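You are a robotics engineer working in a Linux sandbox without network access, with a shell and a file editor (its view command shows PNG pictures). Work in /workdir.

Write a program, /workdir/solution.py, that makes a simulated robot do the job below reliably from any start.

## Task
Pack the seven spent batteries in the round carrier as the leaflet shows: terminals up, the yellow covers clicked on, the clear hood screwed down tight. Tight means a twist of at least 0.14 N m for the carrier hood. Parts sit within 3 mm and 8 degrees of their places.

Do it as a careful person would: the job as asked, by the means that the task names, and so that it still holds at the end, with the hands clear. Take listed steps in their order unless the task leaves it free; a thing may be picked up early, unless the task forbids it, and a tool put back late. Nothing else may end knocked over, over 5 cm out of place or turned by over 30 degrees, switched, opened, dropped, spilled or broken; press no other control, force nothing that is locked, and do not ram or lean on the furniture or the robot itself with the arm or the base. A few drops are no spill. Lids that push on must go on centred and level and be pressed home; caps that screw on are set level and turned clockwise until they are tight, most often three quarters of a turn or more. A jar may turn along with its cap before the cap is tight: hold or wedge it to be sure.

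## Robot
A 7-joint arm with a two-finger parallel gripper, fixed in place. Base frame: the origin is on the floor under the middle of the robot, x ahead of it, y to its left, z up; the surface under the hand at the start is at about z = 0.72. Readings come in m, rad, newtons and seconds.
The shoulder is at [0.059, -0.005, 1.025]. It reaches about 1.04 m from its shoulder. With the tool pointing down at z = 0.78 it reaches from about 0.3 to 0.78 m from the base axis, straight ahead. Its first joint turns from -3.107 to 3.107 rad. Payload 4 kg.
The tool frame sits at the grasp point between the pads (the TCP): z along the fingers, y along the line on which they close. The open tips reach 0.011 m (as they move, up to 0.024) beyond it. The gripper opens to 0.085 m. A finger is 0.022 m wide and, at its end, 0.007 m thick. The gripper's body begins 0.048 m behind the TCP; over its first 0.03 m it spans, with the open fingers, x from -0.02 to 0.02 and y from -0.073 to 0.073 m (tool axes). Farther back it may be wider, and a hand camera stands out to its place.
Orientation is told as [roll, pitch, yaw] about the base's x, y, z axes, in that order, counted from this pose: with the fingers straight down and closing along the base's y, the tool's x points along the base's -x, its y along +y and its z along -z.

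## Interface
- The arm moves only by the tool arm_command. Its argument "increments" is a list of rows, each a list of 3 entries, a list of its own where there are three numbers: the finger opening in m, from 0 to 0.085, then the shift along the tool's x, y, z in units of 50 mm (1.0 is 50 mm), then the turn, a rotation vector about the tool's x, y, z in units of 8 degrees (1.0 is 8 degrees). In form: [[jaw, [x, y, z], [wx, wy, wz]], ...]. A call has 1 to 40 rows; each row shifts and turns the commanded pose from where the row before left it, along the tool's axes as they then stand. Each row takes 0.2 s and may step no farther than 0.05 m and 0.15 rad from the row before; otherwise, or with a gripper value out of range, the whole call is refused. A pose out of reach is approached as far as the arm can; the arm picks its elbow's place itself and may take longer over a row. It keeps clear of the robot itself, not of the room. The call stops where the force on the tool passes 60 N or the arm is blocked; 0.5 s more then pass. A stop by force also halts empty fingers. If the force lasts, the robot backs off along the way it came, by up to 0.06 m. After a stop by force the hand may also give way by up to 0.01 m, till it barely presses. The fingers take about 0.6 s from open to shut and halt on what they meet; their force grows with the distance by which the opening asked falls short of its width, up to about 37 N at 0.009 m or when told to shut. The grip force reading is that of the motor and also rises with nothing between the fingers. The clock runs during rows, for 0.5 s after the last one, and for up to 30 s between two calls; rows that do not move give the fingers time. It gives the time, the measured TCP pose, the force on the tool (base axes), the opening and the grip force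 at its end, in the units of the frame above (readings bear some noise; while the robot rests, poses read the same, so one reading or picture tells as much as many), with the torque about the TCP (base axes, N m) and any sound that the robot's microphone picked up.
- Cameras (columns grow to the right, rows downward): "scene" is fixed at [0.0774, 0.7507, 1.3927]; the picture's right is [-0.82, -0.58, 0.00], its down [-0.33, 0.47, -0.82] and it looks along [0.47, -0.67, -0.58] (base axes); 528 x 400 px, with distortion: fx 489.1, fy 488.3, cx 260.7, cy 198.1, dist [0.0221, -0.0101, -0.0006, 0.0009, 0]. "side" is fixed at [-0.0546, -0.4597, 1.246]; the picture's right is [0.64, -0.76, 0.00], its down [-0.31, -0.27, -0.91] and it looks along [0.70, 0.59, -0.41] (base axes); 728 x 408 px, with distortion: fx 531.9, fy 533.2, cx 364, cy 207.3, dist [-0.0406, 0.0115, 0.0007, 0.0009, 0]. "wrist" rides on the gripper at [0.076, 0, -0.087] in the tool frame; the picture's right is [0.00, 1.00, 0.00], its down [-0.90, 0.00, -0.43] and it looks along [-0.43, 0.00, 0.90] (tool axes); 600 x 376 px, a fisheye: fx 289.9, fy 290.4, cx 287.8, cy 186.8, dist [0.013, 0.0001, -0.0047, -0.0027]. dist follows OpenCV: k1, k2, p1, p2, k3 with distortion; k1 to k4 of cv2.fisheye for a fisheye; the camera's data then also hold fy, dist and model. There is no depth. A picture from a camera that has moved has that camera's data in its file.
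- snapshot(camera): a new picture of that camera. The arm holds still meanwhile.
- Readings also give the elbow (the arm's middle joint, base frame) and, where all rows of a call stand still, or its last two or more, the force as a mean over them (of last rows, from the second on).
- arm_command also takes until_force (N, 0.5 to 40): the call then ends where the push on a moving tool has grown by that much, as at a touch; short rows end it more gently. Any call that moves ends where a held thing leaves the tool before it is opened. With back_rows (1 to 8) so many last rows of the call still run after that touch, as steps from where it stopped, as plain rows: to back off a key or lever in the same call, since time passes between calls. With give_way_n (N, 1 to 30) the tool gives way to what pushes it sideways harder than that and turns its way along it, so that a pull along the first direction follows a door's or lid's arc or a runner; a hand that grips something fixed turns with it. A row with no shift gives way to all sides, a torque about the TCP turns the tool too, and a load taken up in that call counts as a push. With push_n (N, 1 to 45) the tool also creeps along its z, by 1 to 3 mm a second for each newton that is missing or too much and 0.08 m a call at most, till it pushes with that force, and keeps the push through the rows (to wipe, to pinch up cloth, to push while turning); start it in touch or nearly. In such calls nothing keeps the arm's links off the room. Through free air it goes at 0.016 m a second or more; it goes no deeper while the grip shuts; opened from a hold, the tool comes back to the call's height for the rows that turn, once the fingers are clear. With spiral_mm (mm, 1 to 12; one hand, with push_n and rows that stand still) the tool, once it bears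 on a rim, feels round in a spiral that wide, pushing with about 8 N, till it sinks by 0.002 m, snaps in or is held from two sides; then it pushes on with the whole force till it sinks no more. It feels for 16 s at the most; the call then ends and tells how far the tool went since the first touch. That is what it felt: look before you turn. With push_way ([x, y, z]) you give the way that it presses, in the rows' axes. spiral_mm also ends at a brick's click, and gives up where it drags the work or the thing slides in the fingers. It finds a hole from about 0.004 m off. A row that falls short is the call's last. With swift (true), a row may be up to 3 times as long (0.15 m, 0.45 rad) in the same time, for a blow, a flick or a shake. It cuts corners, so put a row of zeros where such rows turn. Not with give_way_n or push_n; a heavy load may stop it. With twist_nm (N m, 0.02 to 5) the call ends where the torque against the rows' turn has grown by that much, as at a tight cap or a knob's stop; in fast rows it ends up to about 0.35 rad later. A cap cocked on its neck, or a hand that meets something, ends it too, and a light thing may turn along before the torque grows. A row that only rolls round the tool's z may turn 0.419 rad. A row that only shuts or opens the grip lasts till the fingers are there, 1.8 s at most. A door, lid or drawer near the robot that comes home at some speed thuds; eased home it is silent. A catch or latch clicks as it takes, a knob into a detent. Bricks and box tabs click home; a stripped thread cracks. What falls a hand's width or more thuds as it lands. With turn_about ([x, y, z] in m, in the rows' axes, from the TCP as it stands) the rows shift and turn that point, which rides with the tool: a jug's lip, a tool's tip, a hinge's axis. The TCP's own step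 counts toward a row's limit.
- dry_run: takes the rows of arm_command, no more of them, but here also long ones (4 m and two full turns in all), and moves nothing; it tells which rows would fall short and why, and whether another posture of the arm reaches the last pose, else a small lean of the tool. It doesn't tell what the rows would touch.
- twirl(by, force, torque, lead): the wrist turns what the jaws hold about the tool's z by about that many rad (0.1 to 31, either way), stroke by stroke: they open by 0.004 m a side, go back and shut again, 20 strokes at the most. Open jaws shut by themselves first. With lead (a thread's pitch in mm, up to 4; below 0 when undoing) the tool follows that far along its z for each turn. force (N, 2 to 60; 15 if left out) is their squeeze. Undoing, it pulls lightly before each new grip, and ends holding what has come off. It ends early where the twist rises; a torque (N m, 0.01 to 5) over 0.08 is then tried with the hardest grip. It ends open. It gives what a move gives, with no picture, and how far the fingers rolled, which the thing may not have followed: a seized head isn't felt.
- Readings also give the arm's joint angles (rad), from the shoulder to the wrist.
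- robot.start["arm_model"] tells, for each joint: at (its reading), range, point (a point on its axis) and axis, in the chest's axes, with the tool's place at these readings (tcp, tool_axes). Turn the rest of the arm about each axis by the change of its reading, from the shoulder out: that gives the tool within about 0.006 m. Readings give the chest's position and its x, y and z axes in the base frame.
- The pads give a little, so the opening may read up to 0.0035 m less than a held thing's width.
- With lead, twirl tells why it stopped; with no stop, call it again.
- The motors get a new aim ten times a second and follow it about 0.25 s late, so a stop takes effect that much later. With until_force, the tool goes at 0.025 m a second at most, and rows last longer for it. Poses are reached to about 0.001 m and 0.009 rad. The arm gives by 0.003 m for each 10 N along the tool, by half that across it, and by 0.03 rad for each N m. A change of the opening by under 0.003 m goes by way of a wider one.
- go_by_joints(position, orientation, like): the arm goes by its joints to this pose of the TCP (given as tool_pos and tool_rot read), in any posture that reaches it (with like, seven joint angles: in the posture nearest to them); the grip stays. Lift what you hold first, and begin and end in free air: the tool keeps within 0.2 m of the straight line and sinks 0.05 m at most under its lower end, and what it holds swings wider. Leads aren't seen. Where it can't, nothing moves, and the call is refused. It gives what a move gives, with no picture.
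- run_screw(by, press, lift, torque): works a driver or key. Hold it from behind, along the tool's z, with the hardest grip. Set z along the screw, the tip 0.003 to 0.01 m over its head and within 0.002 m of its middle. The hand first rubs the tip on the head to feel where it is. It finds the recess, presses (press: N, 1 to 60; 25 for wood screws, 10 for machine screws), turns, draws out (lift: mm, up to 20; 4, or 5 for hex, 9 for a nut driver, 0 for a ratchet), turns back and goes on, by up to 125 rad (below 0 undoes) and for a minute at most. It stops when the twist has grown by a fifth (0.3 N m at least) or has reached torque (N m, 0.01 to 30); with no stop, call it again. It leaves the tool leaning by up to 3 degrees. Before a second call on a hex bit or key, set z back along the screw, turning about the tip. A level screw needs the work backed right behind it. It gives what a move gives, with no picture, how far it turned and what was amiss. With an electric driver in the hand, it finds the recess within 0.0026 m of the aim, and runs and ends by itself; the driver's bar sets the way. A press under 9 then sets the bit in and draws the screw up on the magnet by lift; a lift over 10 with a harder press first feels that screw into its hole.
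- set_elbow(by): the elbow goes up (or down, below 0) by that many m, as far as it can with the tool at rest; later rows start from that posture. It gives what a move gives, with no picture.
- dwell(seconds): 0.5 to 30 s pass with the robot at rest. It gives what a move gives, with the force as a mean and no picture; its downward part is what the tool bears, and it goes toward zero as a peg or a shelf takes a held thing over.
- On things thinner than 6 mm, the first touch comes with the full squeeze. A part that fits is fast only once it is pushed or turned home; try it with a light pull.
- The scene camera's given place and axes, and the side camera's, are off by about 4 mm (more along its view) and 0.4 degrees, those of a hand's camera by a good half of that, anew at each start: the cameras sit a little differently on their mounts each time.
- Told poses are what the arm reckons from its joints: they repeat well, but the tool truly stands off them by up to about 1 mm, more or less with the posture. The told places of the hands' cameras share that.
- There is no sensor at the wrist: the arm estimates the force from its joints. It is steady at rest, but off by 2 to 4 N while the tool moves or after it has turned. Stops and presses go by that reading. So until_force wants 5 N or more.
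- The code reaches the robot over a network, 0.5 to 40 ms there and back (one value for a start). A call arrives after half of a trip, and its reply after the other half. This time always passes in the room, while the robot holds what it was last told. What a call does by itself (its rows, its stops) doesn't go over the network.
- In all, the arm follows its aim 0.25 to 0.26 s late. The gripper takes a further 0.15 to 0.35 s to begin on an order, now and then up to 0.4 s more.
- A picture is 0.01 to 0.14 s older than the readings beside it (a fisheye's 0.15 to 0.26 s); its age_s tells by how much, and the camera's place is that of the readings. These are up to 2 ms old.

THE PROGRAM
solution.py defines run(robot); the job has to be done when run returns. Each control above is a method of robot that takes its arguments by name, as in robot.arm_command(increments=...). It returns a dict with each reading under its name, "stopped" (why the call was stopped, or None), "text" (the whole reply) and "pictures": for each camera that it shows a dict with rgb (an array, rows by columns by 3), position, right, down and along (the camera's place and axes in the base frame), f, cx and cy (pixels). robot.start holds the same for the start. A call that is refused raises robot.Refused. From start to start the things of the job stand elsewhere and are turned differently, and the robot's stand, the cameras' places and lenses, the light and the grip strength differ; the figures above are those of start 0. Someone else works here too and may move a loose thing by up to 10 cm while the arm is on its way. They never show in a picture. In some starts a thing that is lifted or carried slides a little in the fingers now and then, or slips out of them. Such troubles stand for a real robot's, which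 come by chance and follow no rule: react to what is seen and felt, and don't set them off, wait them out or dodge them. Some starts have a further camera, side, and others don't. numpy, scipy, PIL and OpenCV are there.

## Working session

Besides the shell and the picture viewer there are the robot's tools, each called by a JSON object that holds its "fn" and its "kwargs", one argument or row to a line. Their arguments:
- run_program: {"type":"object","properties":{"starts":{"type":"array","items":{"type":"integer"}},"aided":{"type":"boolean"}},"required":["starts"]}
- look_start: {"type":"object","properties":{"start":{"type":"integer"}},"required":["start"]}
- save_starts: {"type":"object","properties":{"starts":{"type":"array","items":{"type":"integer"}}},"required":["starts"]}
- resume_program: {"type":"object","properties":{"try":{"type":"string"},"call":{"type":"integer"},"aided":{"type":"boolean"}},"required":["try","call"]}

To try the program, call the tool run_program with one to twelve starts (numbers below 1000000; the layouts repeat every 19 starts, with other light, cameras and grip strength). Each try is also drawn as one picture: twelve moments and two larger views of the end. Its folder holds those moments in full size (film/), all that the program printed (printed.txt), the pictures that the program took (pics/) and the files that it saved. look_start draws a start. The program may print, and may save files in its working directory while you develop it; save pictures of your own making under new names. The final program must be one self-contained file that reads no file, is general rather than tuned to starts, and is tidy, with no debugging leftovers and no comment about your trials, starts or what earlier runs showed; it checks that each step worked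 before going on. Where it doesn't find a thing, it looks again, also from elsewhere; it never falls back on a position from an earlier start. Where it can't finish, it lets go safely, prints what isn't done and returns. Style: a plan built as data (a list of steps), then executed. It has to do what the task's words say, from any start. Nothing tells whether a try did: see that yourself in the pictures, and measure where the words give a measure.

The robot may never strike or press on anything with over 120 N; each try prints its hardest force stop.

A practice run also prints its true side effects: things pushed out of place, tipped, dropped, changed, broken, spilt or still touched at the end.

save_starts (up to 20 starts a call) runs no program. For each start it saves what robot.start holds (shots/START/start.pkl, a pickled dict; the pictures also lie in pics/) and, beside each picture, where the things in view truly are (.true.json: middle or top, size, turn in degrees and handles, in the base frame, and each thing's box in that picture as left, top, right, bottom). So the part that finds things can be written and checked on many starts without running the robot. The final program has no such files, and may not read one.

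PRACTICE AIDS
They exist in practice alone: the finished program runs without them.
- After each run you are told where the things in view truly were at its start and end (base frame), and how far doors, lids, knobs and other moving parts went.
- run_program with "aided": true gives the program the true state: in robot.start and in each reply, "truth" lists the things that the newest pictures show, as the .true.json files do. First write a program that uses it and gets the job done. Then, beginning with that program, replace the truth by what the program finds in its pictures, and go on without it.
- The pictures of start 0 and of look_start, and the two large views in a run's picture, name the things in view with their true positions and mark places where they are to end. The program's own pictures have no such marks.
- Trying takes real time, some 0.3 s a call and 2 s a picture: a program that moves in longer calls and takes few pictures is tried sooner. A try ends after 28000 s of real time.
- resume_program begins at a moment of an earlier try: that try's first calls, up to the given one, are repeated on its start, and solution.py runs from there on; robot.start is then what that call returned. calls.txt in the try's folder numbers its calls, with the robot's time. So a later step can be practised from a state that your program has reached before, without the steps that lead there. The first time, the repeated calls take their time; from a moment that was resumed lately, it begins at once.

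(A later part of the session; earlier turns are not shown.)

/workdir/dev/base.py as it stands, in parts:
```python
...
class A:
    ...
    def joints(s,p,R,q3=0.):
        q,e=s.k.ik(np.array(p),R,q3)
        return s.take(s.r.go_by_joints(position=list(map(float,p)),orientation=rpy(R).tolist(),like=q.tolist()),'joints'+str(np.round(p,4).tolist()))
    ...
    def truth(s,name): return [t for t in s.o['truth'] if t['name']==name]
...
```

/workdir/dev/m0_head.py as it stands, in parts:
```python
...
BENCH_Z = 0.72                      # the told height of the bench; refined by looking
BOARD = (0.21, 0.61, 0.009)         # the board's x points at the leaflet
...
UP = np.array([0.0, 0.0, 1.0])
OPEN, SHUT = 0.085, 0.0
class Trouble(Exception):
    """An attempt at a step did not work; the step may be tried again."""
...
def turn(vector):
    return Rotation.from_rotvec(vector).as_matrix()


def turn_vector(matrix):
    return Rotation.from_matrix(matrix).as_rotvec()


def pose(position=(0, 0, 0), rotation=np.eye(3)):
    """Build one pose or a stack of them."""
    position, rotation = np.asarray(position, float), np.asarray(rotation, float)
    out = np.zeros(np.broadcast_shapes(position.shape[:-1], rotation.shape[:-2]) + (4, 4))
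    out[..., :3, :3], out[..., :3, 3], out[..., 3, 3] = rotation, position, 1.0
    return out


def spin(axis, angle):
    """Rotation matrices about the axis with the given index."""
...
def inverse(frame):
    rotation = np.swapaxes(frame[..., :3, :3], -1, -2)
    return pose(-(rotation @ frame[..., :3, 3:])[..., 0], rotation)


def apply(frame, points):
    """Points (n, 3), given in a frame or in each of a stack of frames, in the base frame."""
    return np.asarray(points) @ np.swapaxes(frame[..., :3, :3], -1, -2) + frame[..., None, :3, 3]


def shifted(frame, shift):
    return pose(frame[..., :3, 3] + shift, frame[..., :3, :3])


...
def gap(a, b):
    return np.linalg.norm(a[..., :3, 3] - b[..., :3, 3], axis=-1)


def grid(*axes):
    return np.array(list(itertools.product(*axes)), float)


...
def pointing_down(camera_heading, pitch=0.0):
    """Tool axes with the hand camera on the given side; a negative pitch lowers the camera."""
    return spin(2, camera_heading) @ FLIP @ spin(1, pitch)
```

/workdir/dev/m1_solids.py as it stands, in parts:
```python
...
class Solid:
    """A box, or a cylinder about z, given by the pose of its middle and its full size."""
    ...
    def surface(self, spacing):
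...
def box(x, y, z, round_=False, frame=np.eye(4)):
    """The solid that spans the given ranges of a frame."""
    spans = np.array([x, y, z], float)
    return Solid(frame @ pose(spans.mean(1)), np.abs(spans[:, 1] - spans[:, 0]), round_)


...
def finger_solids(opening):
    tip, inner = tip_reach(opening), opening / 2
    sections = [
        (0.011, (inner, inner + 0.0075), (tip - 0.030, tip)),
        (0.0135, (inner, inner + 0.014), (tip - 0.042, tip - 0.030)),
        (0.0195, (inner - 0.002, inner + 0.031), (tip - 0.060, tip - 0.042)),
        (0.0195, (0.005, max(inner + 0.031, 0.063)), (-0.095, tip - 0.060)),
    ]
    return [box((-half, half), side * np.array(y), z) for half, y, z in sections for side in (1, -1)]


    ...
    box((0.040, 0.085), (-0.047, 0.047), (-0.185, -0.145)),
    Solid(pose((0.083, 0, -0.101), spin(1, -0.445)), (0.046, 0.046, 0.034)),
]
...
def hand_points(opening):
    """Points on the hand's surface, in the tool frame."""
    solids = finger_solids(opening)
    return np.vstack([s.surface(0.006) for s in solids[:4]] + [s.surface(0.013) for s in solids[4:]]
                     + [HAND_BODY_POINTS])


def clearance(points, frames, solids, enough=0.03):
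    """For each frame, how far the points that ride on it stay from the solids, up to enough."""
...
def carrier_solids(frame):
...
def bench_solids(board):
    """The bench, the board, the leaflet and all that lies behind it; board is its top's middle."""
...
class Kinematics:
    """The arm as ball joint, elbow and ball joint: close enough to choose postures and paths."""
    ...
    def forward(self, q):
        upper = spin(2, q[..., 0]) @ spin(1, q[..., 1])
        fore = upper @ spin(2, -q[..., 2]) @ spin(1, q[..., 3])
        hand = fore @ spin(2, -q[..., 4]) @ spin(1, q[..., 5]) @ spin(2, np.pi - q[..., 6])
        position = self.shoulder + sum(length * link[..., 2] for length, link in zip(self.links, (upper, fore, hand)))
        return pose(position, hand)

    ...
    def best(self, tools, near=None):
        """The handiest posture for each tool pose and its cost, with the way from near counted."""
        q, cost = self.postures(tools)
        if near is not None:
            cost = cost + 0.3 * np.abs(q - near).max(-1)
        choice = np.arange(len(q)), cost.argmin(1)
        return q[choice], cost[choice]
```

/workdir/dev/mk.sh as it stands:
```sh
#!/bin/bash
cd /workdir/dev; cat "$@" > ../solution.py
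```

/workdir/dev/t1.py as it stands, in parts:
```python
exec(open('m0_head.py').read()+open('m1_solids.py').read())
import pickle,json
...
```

View /workdir/v/a.png

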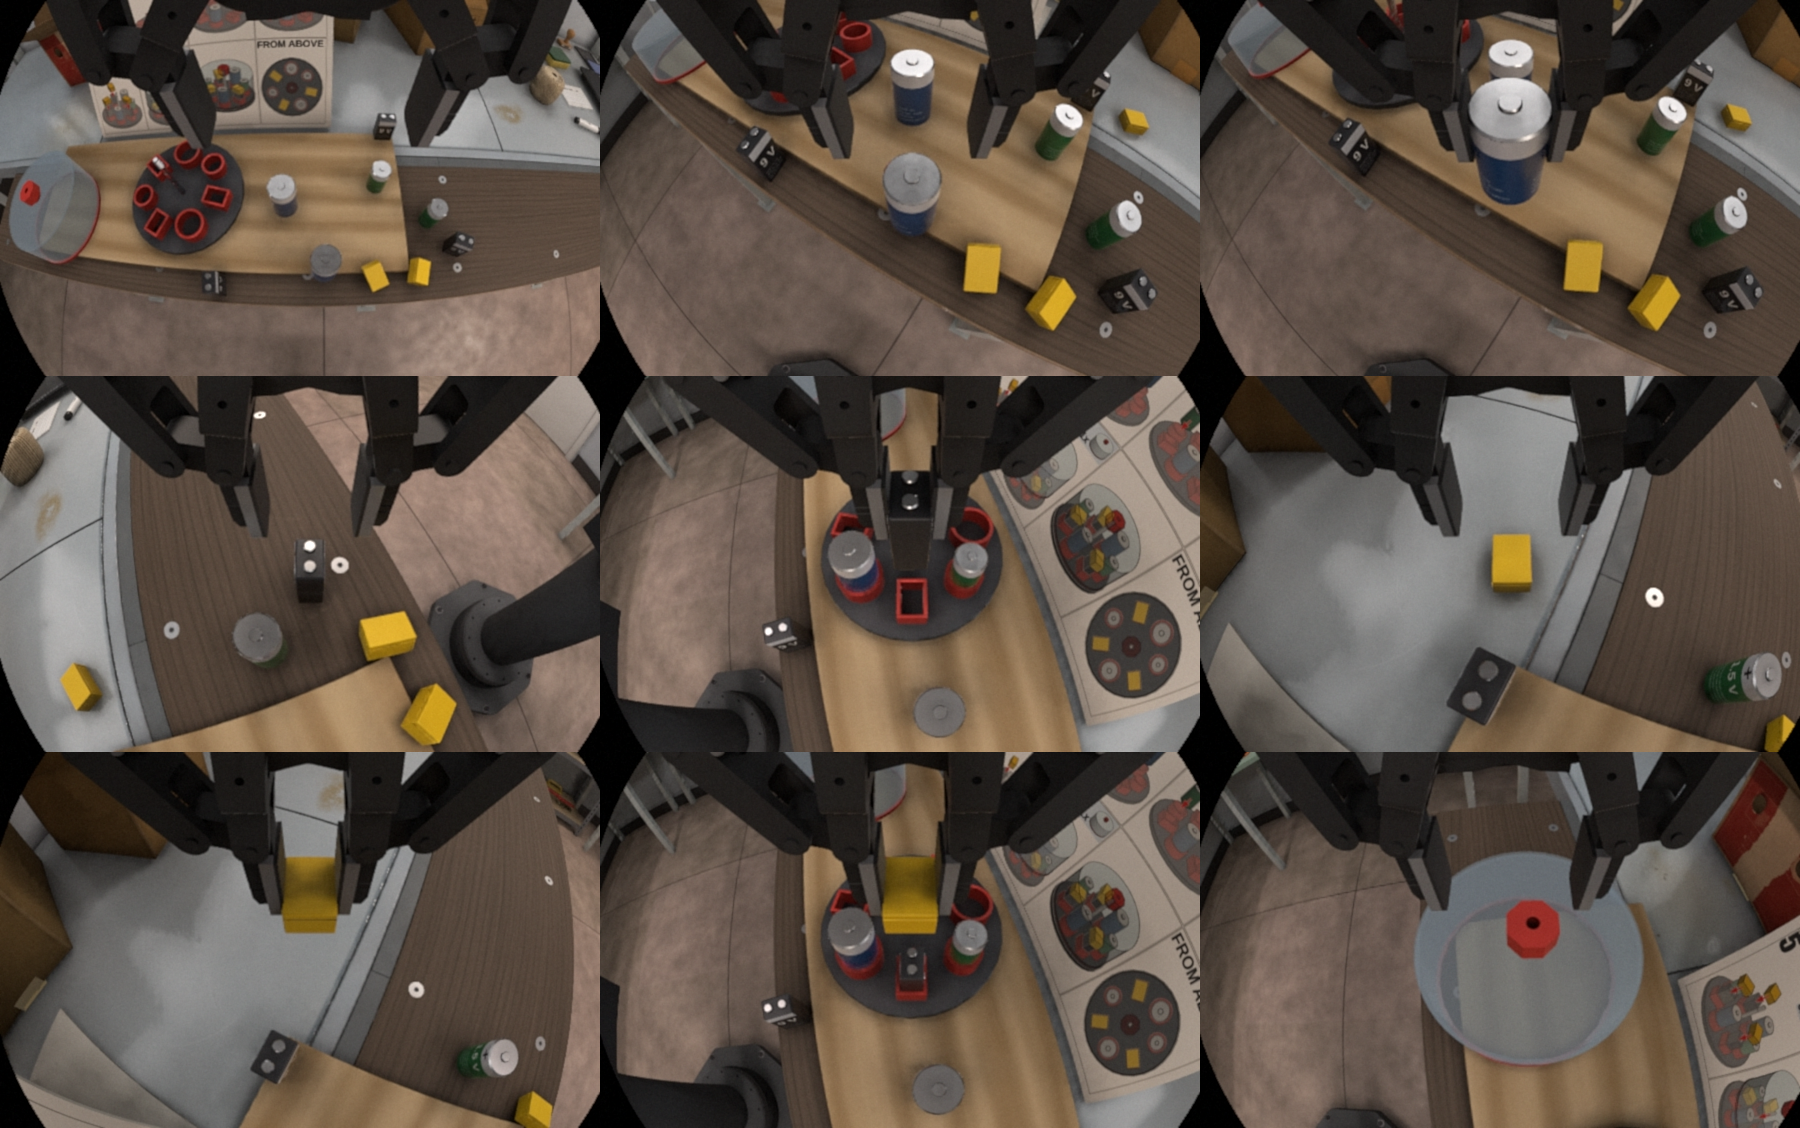

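```bash
cd /workdir; python3 - <<'E'
import pickle,cv2,numpy as np
ims=[]
for s in range(19):
    d=pickle.load(open(f'shots/{s}/start.pkl','rb')); ims.append(cv2.resize(d['pictures']['wrist']['rgb'][::-1,::-1,::-1],None,fx=0.62,fy=0.62,interpolation=cv2.INTER_AREA))
    p=d['pictures']['wrist']; print(s,p['f'],p['cx'],p['cy'],p['dist'],d['joint angles'])
ims.append(ims[0]*0)
cv2.imwrite('v/a.png',np.vstack([np.hstack(ims[i:i+5]) for i in range(0,20,5)]))
print(d['arm_model']['range'])
E
```

```text
0 289.9 287.8 186.8 [ 0.013   0.0001 -0.0047 -0.0027] [-0.162, 0.469, 0.616, 1.257, -0.265, 1.496, -2.395]
1 289.9 287.8 186.8 [ 0.013   0.0001 -0.0047 -0.0027] [0.22, 0.543, 0.735, 1.497, -0.374, 1.244, -2.576]
2 289.9 287.8 186.8 [ 0.013   0.0001 -0.0047 -0.0027] [-0.478, 0.438, 0.342, 1.365, -0.147, 1.363, -2.321]
3 289.9 287.8 186.8 [ 0.013   0.0001 -0.0047 -0.0027] [0.857, 0.463, -0.01, 1.374, 0.005, 1.306, 2.272]
4 289.9 287.8 186.8 [ 0.013   0.0001 -0.0047 -0.0027] [0.037, 0.534, 0.703, 1.471, -0.351, 1.265, -2.44]
5 289.9 287.8 186.8 [ 0.013   0.0001 -0.0047 -0.0027] [-0.182, 0.499, 0.538, 1.428, -0.258, 1.283, -2.405]
6 289.9 287.8 186.8 [ 0.013   0.0001 -0.0047 -0.0027] [2.046, -0.77, 1.408, 1.597, 0.761, 1.662, 2.531]
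7 289.9 287.8 186.8 [ 0.013   0.0001 -0.0047 -0.0027] [-0.412, 0.459, 0.429, 1.237, -0.187, 1.482, -2.325]
8 289.9 287.8 186.8 [ 0.013   0.0001 -0.0047 -0.0027] [0.007, 0.353, -0.62, 1.689, 0.22, 1.169, 2.457]
9 289.9 287.8 186.8 [ 0.013   0.0001 -0.0047 -0.0027] [0.908, 0.368, -0.066, 1.511, 0.024, 1.262, 2.164]
10 289.9 287.8 186.8 [ 0.013   0.0001 -0.0047 -0.0027] [-0.557, 0.37, 0.215, 1.442, -0.079, 1.339, -2.367]
11 289.9 287.8 186.8 [ 0.013   0.0001 -0.0047 -0.0027] [-0.63, 0.328, -1.21, 1.583, 0.309, 1.443, 2.541]
12 289.9 287.8 186.8 [ 0.013   0.0001 -0.0047 -0.0027] [-0.73, 0.559, -1.072, 1.539, 0.499, 1.34, 2.747]
13 289.9 287.8 186.8 [ 0.013   0.0001 -0.0047 -0.0027] [0.768, 0.298, -0.124, 1.555, 0.04, 1.292, 2.246]
14 289.9 287.8 186.8 [ 0.013   0.0001 -0.0047 -0.0027] [0.171, 0.279, 0.609, 1.609, -0.164, 1.306, -2.681]
15 289.9 287.8 186.8 [ 0.013   0.0001 -0.0047 -0.0027] [2.096, -0.782, 1.384, 1.587, 0.773, 1.689, 2.471]
16 289.9 287.8 186.8 [ 0.013   0.0001 -0.0047 -0.0027] [-0.572, 0.202, 0.187, 1.745, -0.04, 1.197, -2.372]
17 289.9 287.8 186.8 [ 0.013   0.0001 -0.0047 -0.0027] [0.199, 0.483, 0.684, 1.375, -0.302, 1.389, -2.662]
18 289.9 287.8 186.8 [ 0.013   0.0001 -0.0047 -0.0027] [-0.012, 0.361, 0.649, 1.484, -0.22, 1.368, -2.468]
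[[-3.05433, 3.05433], [-2.19911, 2.19911], [-3.05433, 3.05433], [0.03491, 2.53073], [-3.05433, 3.05433], [-2.04204, 2.04204], [-3.05433, 3.05433]]
```

View /workdir/v/a.png

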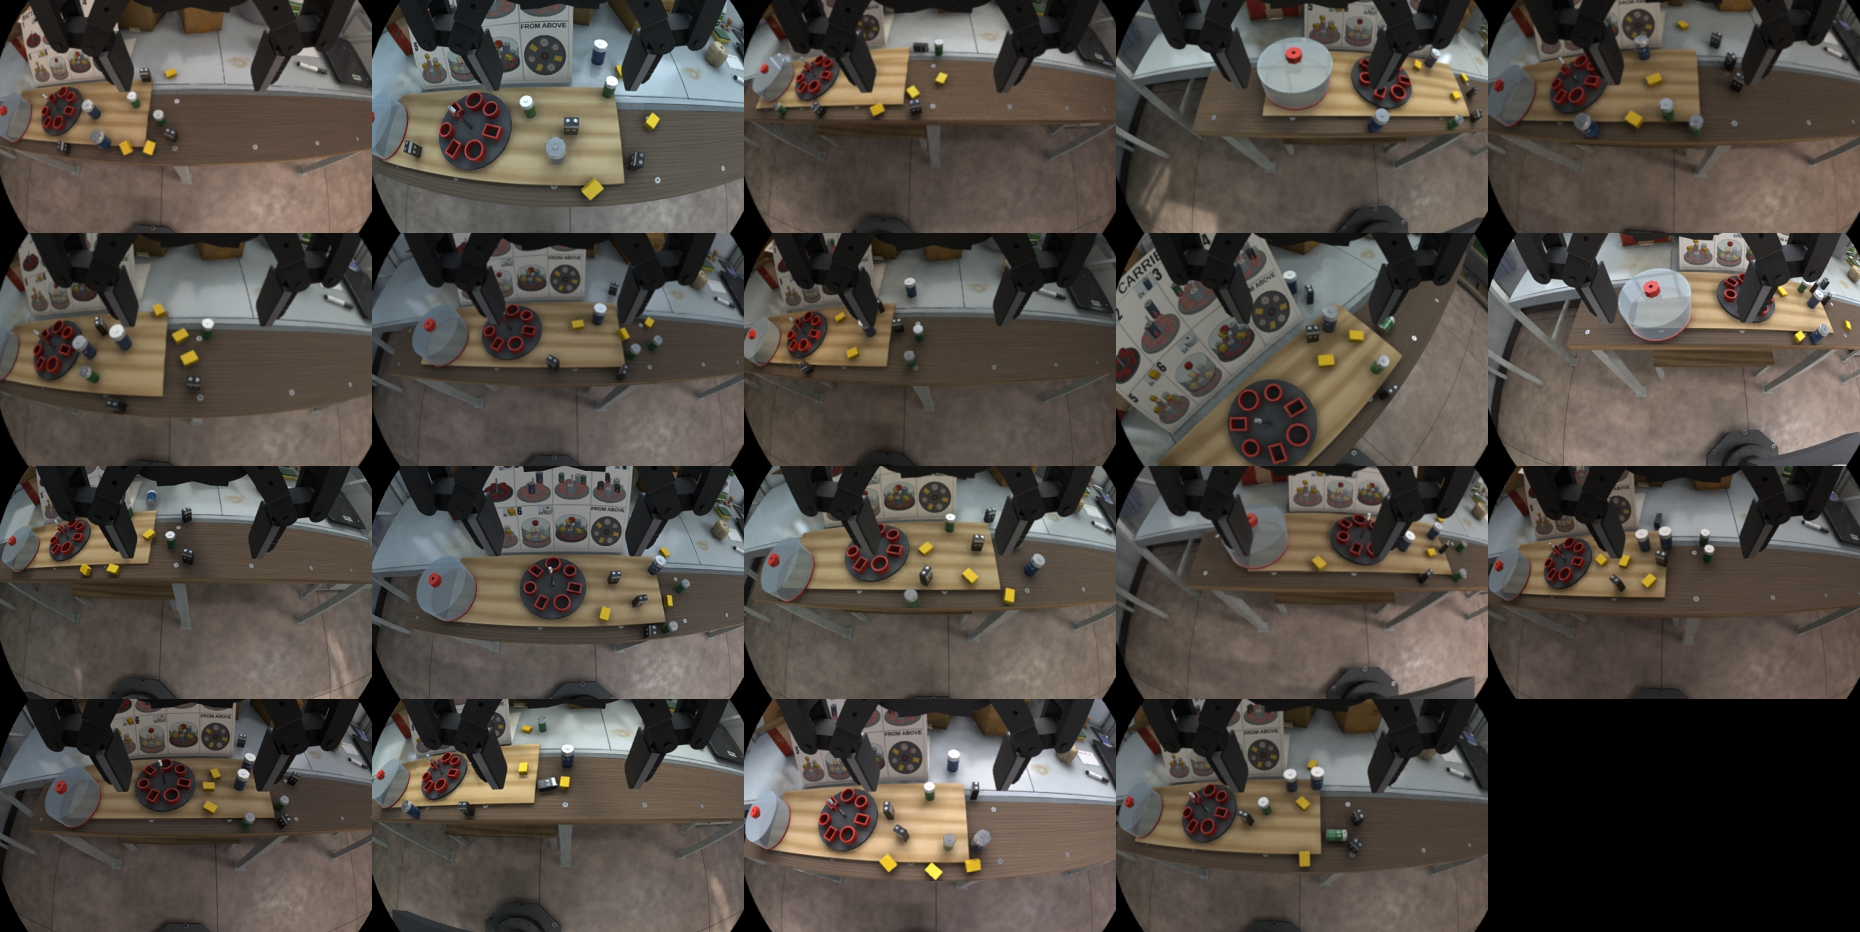

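```bash
cd /workdir/dev; python3 - <<'E'
s=open('m1_solids.py').read()
s=s.replace("(0.0195, (inner - 0.002, inner + 0.031)","(0.0195, (inner + 0.001, inner + 0.031)")
s=s.replace("Solid(pose((0.083, 0, -0.101), spin(1, -0.445)), (0.046, 0.046, 0.034)),","Solid(pose((0.083, 0, -0.100), spin(1, -0.445)), (0.034, 0.034, 0.032)),")
open('m1_solids.py','w').write(s)
E
cat > m2_view.py <<'E'


# ---------------------------------------------------------------- pictures

NONE, RED, YELLOW, BLUE, GREEN, BLACK, SILVER, WOOD, SLATE = range(9)
SCALES = (1.0, 2.0, 4.0)            # how far from an edge its two sides are read, in pixels


def sample(image, pixels):
    pixels = np.asarray(pixels, np.float32)
    rows = pixels.reshape(-1, pixels.shape[-2], 2)
    return cv2.remap(image, rows, None, cv2.INTER_LINEAR).reshape(pixels.shape[:-1] + image.shape[2:])


class View:
    """One picture of the hand camera, with the hand's own outline masked."""

    def __init__(self, picture, tool, opening, mount):
        self.rgb, self.tool = picture["rgb"], tool
        axes = Rotation.from_matrix(np.column_stack([picture[key] for key in ("right", "down", "along")]))
        self.told = pose(picture["position"], axes.as_matrix())
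        self.focal = np.float32([picture["f"], picture["fy"]])
        self.centre = np.float32([picture["cx"], picture["cy"]])
        self.distortion = np.float32(picture["dist"])
        self.set_mount(mount)
        self.clear = np.zeros(self.rgb.shape[:2], np.uint8)
        cv2.circle(self.clear, self.centre.astype(int).tolist(), int(1.02 * self.focal[0]), 1, -1)
        for solid in finger_solids(opening):
            self.blot(self.clear, apply(tool, solid.surface(0.02)))
        self.clear = cv2.erode(self.clear, np.ones((9, 9), np.uint8), borderValue=0)

    def set_mount(self, mount):
        self.frame = self.told @ mount
        self.eye = self.frame[:3, 3]

    def lens(self, local):
        """The pixels of points in the camera's frame."""
        radius = np.hypot(local[..., 0], local[..., 1]) + 1e-9
        angle = np.arctan2(radius, local[..., 2])
        square, k = np.minimum(angle, 1.2) ** 2, self.distortion
        stretch = angle * (1 + square * (k[0] + square * (k[1] + square * (k[2] + square * k[3])))) / radius
        return local[..., :2] * stretch[..., None] * self.focal + self.centre

    def project(self, points):
        return self.lens((points - self.eye) @ self.frame[:3, :3])

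    def blot(self, mask, points):
        if ((points - self.eye) @ self.frame[:3, 2]).max() > 0:
            cv2.fillConvexPoly(mask, cv2.convexHull(np.int32(self.project(points).round())), 0)
E
cat > t2.py <<'E'
import pickle,json,time
for f in ('m0_head.py','m1_solids.py','m2_view.py'): exec(open(f).read())
TOOL_ZERO=np.diag([-1.,1,-1])
def tool_of(o): return pose(o['tool_pos'],Rotation.from_euler('xyz',o['tool_rot']).as_matrix()@TOOL_ZERO)
def spot_carrier(view):
    step=0.003
    xs,ys=np.arange(-0.1,1.0,step),np.arange(-0.7,0.7,step)
    plane=np.stack(np.broadcast_arrays(xs[:,None],ys,BENCH_Z+BOARD[2]+0.02),-1)
    px=view.project(plane); rgb=sample(view.rgb,px).astype(np.float32)+8; clear=sample(view.clear,px).astype(np.float32)
    red=np.clip(3*(1-rgb[...,1:].max(-1)/rgb[...,0])-1.0,0,1)*clear
    grey=np.clip(2-6*np.abs(1-rgb[...,2]/rgb[...,0]),0,1)*clear
    r=np.hypot(*np.mgrid[-40:41,-40:41])*step
    def mean(im,lo,hi):
        k=((r>=lo)&(r<hi)).astype(np.float32); return cv2.filter2D(im,-1,k)/(cv2.filter2D(clear,-1,k)+0.2*k.sum())
    sc=(mean(red,0.038,0.076)-mean(red,0,0.03)-2*mean(red,0.085,0.12))
    i=np.unravel_index(sc.argmax(),sc.shape); return plane[i],sc.max(),sc
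if __name__=='__main__':
  for s in range(19):
    d=pickle.load(open(f'../shots/{s}/start.pkl','rb')); v=View(d['pictures']['wrist'],tool_of(d),d['grip_width'],np.eye(4))
    p,q,sc=spot_carrier(v); i=np.unravel_index(sc.argmax(),sc.shape); sc[max(0,i[0]-25):i[0]+25,i[1]-25:i[1]+25]=0
    print(s,p.round(3),round(q,3),sc.max().round(3))
E
python3 t2.py
```

```text
0 [0.632 0.176 0.749] 0.503 0.109
1 [0.584 0.083 0.749] 0.31 0.227
2 [0.686 0.08  0.749] 0.48 0.222
3 [0.587 0.176 0.749] 0.375 0.122
4 [0.689 0.077 0.749] 0.464 0.056
5 [0.581 0.122 0.749] 0.481 0.003
6 [0.635 0.083 0.749] 0.369 0.132
7 [0.629 0.125 0.749] 0.541 0.236
8 [0.356 0.257 0.749] 0.212 0.038
9 [0.59  0.179 0.749] 0.349 0.119
10 [0.686 0.125 0.749] 0.468 0.048
11 [0.533 0.131 0.749] 0.235 0.105
12 [0.686 0.125 0.749] 0.373 0.165
13 [0.581 0.173 0.749] 0.373 0.156
14 [0.632 0.224 0.749] 0.482 0.122
15 [0.68  0.029 0.749] 0.372 0.159
16 [0.584 0.128 0.749] 0.466 0.044
17 [0.635 0.122 0.749] 0.407 0.111
18 [0.584 0.083 0.749] 0.403 0.207
```

```bash
cd /workdir/dev; cat > m5_arm.py <<'E'


# ---------------------------------------------------------------- moving the arm

TOOL_ZERO = np.diag([-1.0, 1.0, -1.0])
CAMERA_AT, CAMERA_AIM = np.array([0.076, 0.0, -0.087]), np.radians(16)
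ROW_SHIFT, ROW_TURN = 0.05, np.radians(8)


def line(start, end, step=0.04, turn_step=0.13):
    """Evenly spaced poses from start, which is left out, to end."""
    swing = turn_vector(start[:3, :3].T @ end[:3, :3])
    count = int(max(1, np.ceil(gap(start, end) / step), np.ceil(np.linalg.norm(swing) / turn_step)))
    shares = np.arange(1, count + 1)[:, None] / count
    return pose(start[:3, 3] + shares * (end - start)[:3, 3], start[:3, :3] @ turn(shares * swing))


def view_poses(target, options):
    """Tool poses that look at the target, for rows of camera heading, slant and distance."""
    camera_heading, slant, distance = options.T
    rotation = pointing_down(camera_heading, CAMERA_AIM - slant)
    seen_at = CAMERA_AT + distance[:, None] * [-np.sin(CAMERA_AIM), 0, np.cos(CAMERA_AIM)]
    return pose(target - (rotation @ seen_at[..., None])[..., 0], rotation)


class Arm:
    """The robot's controls in terms of poses."""

    def __init__(self, robot):
        self.robot, self.kinematics = robot, Kinematics(robot.start)
        self.jaw, self.mount = OPEN, np.eye(4)
        self.read(robot.start)

    def read(self, reply):
        self.tool = pose(reply["tool_pos"], Rotation.from_euler("xyz", reply["tool_rot"]).as_matrix() @ TOOL_ZERO)
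        self.joints, self.width = np.array(reply["joint angles"]), reply["grip_width"]
        self.force, self.torque = np.array(reply["wrist_force"]), np.array(reply["wrist_torque"])
        self.stopped, self.text = reply.get("stopped") or "", reply.get("text", "")

    def follow(self, poses, rest=0, **guards):
        """Go through the poses, a row each, and then stand still for so many rows."""
        frames = np.array([self.tool, *poses])
        frames = np.concatenate([frames, np.repeat(frames[-1:], rest, 0)])
        rows = [[self.jaw, (step[:3, 3] / ROW_SHIFT).tolist(), (turn_vector(step[:3, :3]) / ROW_TURN).tolist()]
                for step in inverse(frames[:-1]) @ frames[1:]]
        for first in range(0, len(rows), 40):
            self.read(self.robot.arm_command(increments=rows[first:first + 40], **guards))
            if self.stopped:
                break

    def move(self, *goals, step=0.04, rest=0, **guards):
        legs = [line(start, end, step) for start, end in zip((self.tool,) + goals, goals)]
        self.follow(np.concatenate(legs), rest, **guards)

    def grip(self, opening, **guards):
        self.jaw = float(np.clip(opening, SHUT, OPEN))
        self.follow([], 1, **guards)

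    def swing(self, goal, posture):
        angles = Rotation.from_matrix(goal[:3, :3] @ TOOL_ZERO).as_euler("xyz")
        try:
            self.read(self.robot.go_by_joints(position=goal[:3, 3].tolist(), orientation=angles.tolist(),
                                              like=posture.tolist()))
        except self.robot.Refused as refusal:
            raise Trouble(f"the arm refused a move: {refusal}") from refusal

    def route(self, goal, solids, points, margin=0.014):
        """The lowest clear way to the goal: two corners, and the posture to swing to between them."""
        kinematics = self.kinematics
        ends = np.array([self.tool, goal])
        leeway = np.minimum(clearance(points, ends, solids) - 0.002, margin)
        for lift, pull in sorted(itertools.product((0, .015, .03, .05, .075, .1, .15, .22, .3), (0, .07, .14)),
                                 key=lambda detour: detour[0] + 0.4 * detour[1]):
            corners = kinematics.drawn_in(ends, ends[:, 2, 3].min() + lift, pull)
            postures, costs = kinematics.best(corners, self.joints)
            if np.isinf(costs[1]):
                continue
            start = kinematics.nearest(corners[0], self.joints) if gap(corners[0], self.tool) > 0.03 else self.joints
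            straight = np.abs(postures[1] - start).max() < 1.1 and max(abs(start[6]), abs(postures[1, 6])) < 2.8
            if straight:
                middle = line(corners[0], corners[1], 0.012, 0.08)
            else:
                shares = np.linspace(0, 1, 8 + int(14 * np.abs(postures[1] - start).max()))[:, None]
                middle = kinematics.forward(start + shares * (postures[1] - start))
                middle = shifted(middle, (1 - shares) * (corners[0] - middle[0])[:3, 3])
            legs = (middle, leeway.min()), (line(ends[0], corners[0], 0.012), leeway[0]), \
                (line(ends[1], corners[1], 0.012), leeway[1])
            if all(clearance(points, leg, solids).min() >= least for leg, least in legs):
                return corners, None if straight else postures[1]
        raise Trouble("there is no clear way for the hand")

    def travel(self, goal, solids, points):
        """Go to the goal through free air and come to rest there."""
        (first, second), posture = self.route(goal, solids, points)
        if posture is None:
            way = [corner for corner, end in ((first, self.tool), (second, goal)) if gap(corner, end) > 0.002]
            self.move(*way, goal, rest=2)
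            return
        if gap(first, self.tool) > 0.002:
            self.move(first)
        if not self.stopped:
            self.swing(second, posture)
        if not self.stopped:
            self.move(goal, rest=2)

    def look(self):
        reply = self.robot.snapshot(camera="wrist")
        return View(reply["pictures"]["wrist"], self.tool, self.width, self.mount)
E
cat >> m1_solids.py <<'E'

    def nearest(self, tool, near):
        q = self.postures(tool[None])[0][0]
        return q[np.abs(q - near).sum(-1).argmin()]

    def drawn_in(self, tools, height, pull):
        """The tool poses raised to a height and drawn towards the base as far as asked or needed."""
        tools = shifted(tools, np.maximum(height - tools[:, 2, 3], 0)[:, None] * UP)
        wrist = tools[:, :3, 3] - self.links[2] * tools[:, :3, 2] - self.shoulder
        radius = np.linalg.norm(wrist[:, :2], axis=1)
        reach = np.sqrt(np.maximum((self.links[:2].sum() - 0.0075) ** 2 - wrist[:, 2] ** 2, 0.01))
        excess = np.maximum(radius - np.minimum(reach, radius.max() - pull), 0)
        return shifted(tools, -(excess / radius)[:, None] * wrist * [1, 1, 0])
E
cat > collect.py <<'E'

import pickle
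CARR={0:(.635,.18),1:(.585,.08),2:(.685,.08),3:(.585,.18),4:(.685,.08),5:(.585,.13),6:(.635,.08),7:(.635,.13),8:(.357,.258),9:(.585,.18),10:(.685,.13),11:(.535,.13),12:(.685,.13),13:(.585,.18),14:(.635,.23),15:(.685,.03),16:(.585,.13),17:(.635,.13),18:(.585,.08)}
def spot_carrier(view):
    step=0.003
    xs,ys=np.arange(-0.1,1.0,step),np.arange(-0.7,0.7,step)
    plane=np.stack(np.broadcast_arrays(xs[:,None],ys,BENCH_Z+BOARD[2]+0.02),-1)
    px=view.project(plane); rgb=sample(view.rgb,px).astype(np.float32)+8; clear=sample(view.clear,px).astype(np.float32)
    red=np.clip(3*(1-rgb[...,1:].max(-1)/rgb[...,0])-1.0,0,1)*clear
    r=np.hypot(*np.mgrid[-40:41,-40:41])*step
    def mean(im,lo,hi):
        k=((r>=lo)&(r<hi)).astype(np.float32); return cv2.filter2D(im,-1,k)/(cv2.filter2D(clear,-1,k)+0.2*k.sum())
    sc=(mean(red,0.038,0.076)-mean(red,0,0.03)-2*mean(red,0.085,0.12))
    i=np.unravel_index(sc.argmax(),sc.shape); return plane[i]
def run(robot):
    arm=Arm(robot); shots=[]; truth={}
    def keep(pic,tr,tag):
        shots.append(dict(pic=dict(pic),tool=arm.tool,width=arm.width,truth=tr,tag=tag,q=arm.joints))
        for t in tr or []:
            if 'size' in t: truth[(t['name'],tuple(np.round(t['centre'],2)))]=t
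    keep(robot.start['pictures']['wrist'],robot.start.get('truth'),'start')
    c=spot_carrier(View(robot.start['pictures']['wrist'],arm.tool,arm.width,np.eye(4)))
    xy=min(CARR.values(),key=lambda p:np.hypot(*(np.array(p)-c[:2])))
    board=pose((*xy,0.729),spin(2,np.pi/4 if xy[0]<0.4 else 0)); print('carrier',c,xy)
    solids=bench_solids(board)+[box((-.2,.3),(-.6,.5),(0,0.11),frame=board)]
    pts=hand_points(OPEN)
    def look(target,h,slant,d,tag,solids=solids):
        az=np.arctan2(target[1],target[0]-0.06)
        off=grid(np.radians([0,-15,15,-30,30,-50,50]),np.radians([0,-10,10,20]),[0,0.03,0.06,0.1])
        tools=view_poses(target,off+[az+h,slant,d])
        q,cost=arm.kinematics.best(tools,arm.joints)
        cost=cost*0.5+np.abs(off)@[1.5,2,10]
        for i in np.argsort(cost):
            if np.isinf(cost[i]): print('no view',tag); return
            if clearance(pts,tools[i:i+1],solids)[0]>0.02: break
        t0=arm.text.split('\n')[0]
        try: arm.travel(tools[i],solids,pts)
        except Trouble as e: print('trouble',tag,e); return
        o=robot.snapshot(camera='wrist'); keep(o['pictures']['wrist'],o.get('truth'),tag)
        if gap(arm.tool,tools[i])>0.003 or arm.stopped: print(tag,'off',off[i].round(2),arm.tool[:3,3].round(3),round(gap(arm.tool,tools[i]),4),arm.joints.round(1),arm.stopped)
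    sg=np.sign(arm.joints[6])
    tour=[(0,0.17,140,25,.33),(0,-.12,140,30,.30),(0.04,-.33,135,30,.28),(0,0,100,35,.22),(0,0,20,12,.22),(0,0,-70,30,.22),(0,0,-140,14,.22),(0,-.12,-140,30,.30),(0.06,-.30,-125,35,.28)]
    for k,(u,v,h,s,d) in enumerate(tour):
        look(apply(board,[[u,v,0.02]])[0],sg*np.radians(h),np.radians(s),d,f'tour{k}')
    kinds={'large battery':'large','medium battery':'medium','block battery':'block','terminal cover':'cover','carrier hood':'hood'}
    things=[t for t in truth.values() if t['name'] in kinds]
    rng=np.random.default_rng(int(xy[0]*1000+c[1]*1e5))
    pick=[t for t in things if t['tilt']>2]; rest=[t for t in things if t['tilt']<=2]
    pick+= [rest[i] for i in rng.permutation(len(rest))[:max(1,3-len(pick))]]
    sol=bench_solids(board)+carrier_solids(board)+[Solid(pose(t['centre']),np.array([1,1,0])*max(t['size'][0],0.0 if t['tilt']<2 else t['size'][2])*1.1+[0,0,t['size'][2]],True) for t in things]
    for t in pick:
        look(np.array(t['centre']),-sg*np.radians(rng.uniform(60,135)),np.radians(24),0.17,'close '+kinds[t['name']],sol)
    pickle.dump(dict(shots=shots,board=board,things=things),open('shots.pkl','wb'))
    print(len(shots),len(things),arm.text[:40])
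E
./mk.sh m0_head.py m1_solids.py m2_view.py m5_arm.py collect.py; cd ..; python3 -c "import solution"
```

```text
(no output)
```

{"fn": "run_program", "kwargs": {
  "starts": [25,27],
  "aided": true
}}

```text
start 25: the program ran to its end; ended at 43 s after 28 calls; force stops 0; side effects: none; picture: runs/010_start25/film.png
truly, at the start (base frame, m): large battery middle [0.702, -0.268, 0.736], turned 180.0 degrees; block battery middle [0.509, -0.21, 0.744], turned 156.0 degrees; medium battery middle [0.564, -0.247, 0.745], turned 41.0 degrees; block battery middle [0.789, -0.227, 0.744], turned -113.0 degrees; large battery middle [0.669, -0.162, 0.76], turned 60.0 degrees; block battery middle [0.532, -0.042, 0.753], turned -123.0 degrees; medium battery middle [0.589, -0.318, 0.745], turned 138.0 degrees; terminal cover middle [0.667, -0.324, 0.728], turned 141.0 degrees; terminal cover middle [0.622, -0.231, 0.735], turned 26.0 degrees; terminal cover middle [0.649, -0.105, 0.737], turned 101.0 degrees; carrier hood middle [0.61, 0.299, 0.779], turned -169.0 degrees; battery carrier middle [0.635, 0.08, 0.779], turned -90.0 degrees; battery board middle [0.635, 0.08, 0.724], turned -90.0 degrees; leaflet middle [0.85, 0.08, 0.853], turned -90.0 degrees
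truly, at the end (base frame, m): large battery middle [0.702, -0.268, 0.736], turned 180.0 degrees; block battery middle [0.509, -0.21, 0.744], turned 156.0 degrees; medium battery middle [0.564, -0.247, 0.745], turned 41.0 degrees; block battery middle [0.789, -0.227, 0.744], turned -113.0 degrees; large battery middle [0.669, -0.162, 0.76], turned 60.0 degrees; block battery middle [0.532, -0.042, 0.753], turned -123.0 degrees; medium battery middle [0.589, -0.318, 0.745], turned 138.0 degrees; terminal cover middle [0.667, -0.324, 0.728], turned 141.0 degrees; terminal cover middle [0.622, -0.231, 0.735], turned 26.0 degrees; terminal cover middle [0.649, -0.105, 0.737], turned 101.0 degrees; carrier hood middle [0.61, 0.299, 0.779], turned -169.0 degrees; battery carrier middle [0.635, 0.08, 0.779], turned -90.0 degrees; battery board middle [0.635, 0.08, 0.724], turned -90.0 degrees; red carton top front flap middle [0.894, 0.4, 0.919], turned to -52.8 degrees (shut 90.0, open 0.0); leaflet middle [0.85, 0.08, 0.853], turned -90.0 degrees; red carton middle [0.932, 0.402, 0.808], turned -87.0 degrees
truly, parts that move: red carton top front flap turns from 90 (shut) to 0 (open) degrees: -52.8 at the start, -52.8 to -52.8 on the way, -52.8 at the end; green-marked carton top front flap turns from 90 (shut) to 0 (open) degrees: -1 at the start, -1 to -1 on the way, -1 at the end; plain carton top front flap turns from 90 (shut) to 0 (open) degrees: 2 at the start, 2 to 2 on the way, 2 at the end; small carton top front flap turns from 90 (shut) to 0 (open) degrees: 48.2 at the start, 48.2 to 48.2 on the way, 48.2 at the end; small carton tape length turns from 0 (shut) to 165 (open) degrees: -90 at the start, -90 to -90 on the way, -90 at the end; plain carton tape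 length turns from 0 (shut) to 165 (open) degrees: -90 at the start, -90 to -90 on the way, -90 at the end
carrier [0.635 0.077 0.749] (0.635, 0.08)
13 11 t: 42.6
tool_pos: [0.6061, 0.304, 0.8857

start 27: the program ran to its end; ended at 40 s after 28 calls; force stops 0; side effects: none; picture: runs/010_start27/film.png
truly, at the start (base frame, m): large battery middle [0.697, 0.235, 0.751], turned 140.0 degrees; block battery middle [0.659, 0.186, 0.744], turned 16.0 degrees; medium battery middle [0.468, 0.042, 0.754], turned -136.0 degrees; block battery middle [0.414, 0.028, 0.744], turned -61.0 degrees; large battery middle [0.571, 0.141, 0.76], turned -145.0 degrees; block battery middle [0.54, 0.179, 0.753], turned -82.0 degrees; medium battery middle [0.581, -0.003, 0.733], turned -134.0 degrees; terminal cover middle [0.18, 0.308, 0.737], turned 47.0 degrees; terminal cover middle [0.484, 0.151, 0.737], turned 94.0 degrees; terminal cover middle [0.542, 0.081, 0.737], turned -95.0 degrees; carrier hood middle [0.142, 0.469, 0.779], turned 63.0 degrees; leaflet middle [0.517, 0.417, 0.853], turned -45.0 degrees; battery carrier middle [0.357, 0.258, 0.779], turned -45.0 degrees; battery board middle [0.357, 0.258, 0.724], turned -45.0 degrees; plain carton top front flap middle [0.752, 0.379, 0.944], turned to 2.0 degrees (shut 90.0, open 0.0); plain carton middle [0.751, 0.379, 0.816], turned -61.0 degrees
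truly, at the end (base frame, m): large battery middle [0.697, 0.235, 0.751], turned 140.0 degrees; block battery middle [0.659, 0.186, 0.744], turned 16.0 degrees; medium battery middle [0.468, 0.042, 0.754], turned -136.0 degrees; block battery middle [0.414, 0.028, 0.744], turned -61.0 degrees; large battery middle [0.571, 0.141, 0.76], turned -145.0 degrees; block battery middle [0.54, 0.179, 0.753], turned -82.0 degrees; medium battery middle [0.581, -0.003, 0.733], turned -134.0 degrees; terminal cover middle [0.18, 0.308, 0.737], turned 47.0 degrees; terminal cover middle [0.484, 0.151, 0.737], turned 94.0 degrees; terminal cover middle [0.542, 0.081, 0.737], turned -95.0 degrees; carrier hood middle [0.142, 0.469, 0.779], turned 63.0 degrees; plain carton top front flap middle [0.752, 0.379, 0.944], turned to 2.0 degrees (shut 90.0, open 0.0); plain carton middle [0.751, 0.379, 0.816], turned -61.0 degrees; small carton top left flap middle [0.912, 0.289, 0.888], turned to -12.0 degrees (shut 90.0, open 0.0); plain carton tape length middle [0.749, 0.378, 0.729], turned to -90.0 degrees (shut 0.0, open 165.0); small carton top front flap middle [0.936, 0.186, 0.874], turned to 48.2 degrees (shut 90.0, open 0.0)
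truly, parts that move: plain carton top front flap turns from 90 (shut) to 0 (open) degrees: 2 at the start, 2 to 2 on the way, 2 at the end; red carton top front flap turns from 90 (shut) to 0 (open) degrees: -52.8 at the start, -52.8 to -52.8 on the way, -52.8 at the end; green-marked carton top front flap turns from 90 (shut) to 0 (open) degrees: -1 at the start, -1 to -1 on the way, -1 at the end; small carton top front flap turns from 90 (shut) to 0 (open) degrees: 48.2 at the start, 48.2 to 48.2 on the way, 48.2 at the end; small carton tape length turns from 0 (shut) to 165 (open) degrees: -90 at the start, -90 to -90 on the way, -90 at the end; plain carton tape length turns from 0 (shut) to 165 (open) degrees: -90 at the start, -90 to -90 on the way, -90 at the end; small carton top left flap turns from 90 (shut) to 0 (open) degrees: -12 at the start, -12 to -12 on the way, -12 at the end
carrier [0.353 0.257 0.749] (0.357, 0.258)
13 11 t: 39.6
tool_pos: [0.6991, 0.2051, 0.881
```

```bash
cd /workdir; python3 - <<'E'
import pickle,cv2,numpy as np
D=pickle.load(open('runs/010_start25/shots.pkl','rb'))
ims=[cv2.resize(s['pic']['rgb'][::-1,::-1,::-1],None,fx=0.75,fy=0.75,interpolation=cv2.INTER_AREA) for s in D['shots'][1:]]
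cv2.imwrite('v/a.png',np.vstack([np.hstack(ims[i:i+4]) for i in range(0,12,4)]))
E
```

```text
(no output)
```

View /workdir/v/a.png

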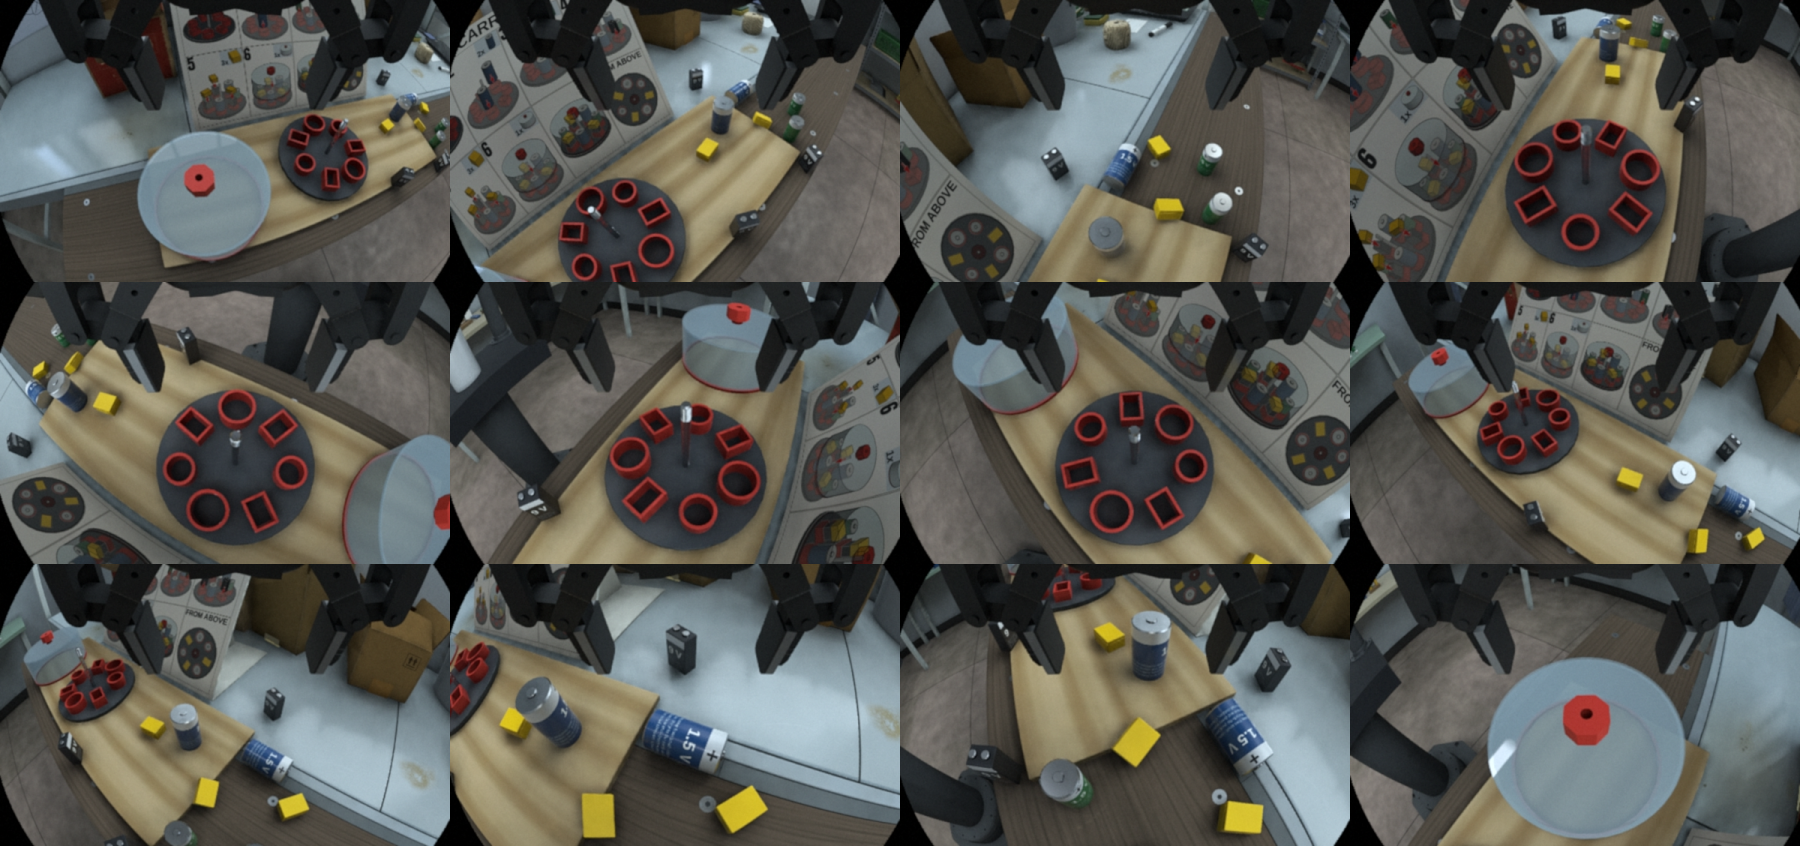

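```bash
cd /workdir/dev; sed -i 's/np.radians(16)$/np.radians(19)/' m5_arm.py; ./mk.sh m0_head.py m1_solids.py m2_view.py m5_arm.py collect.py
```

```text
(no output)
```

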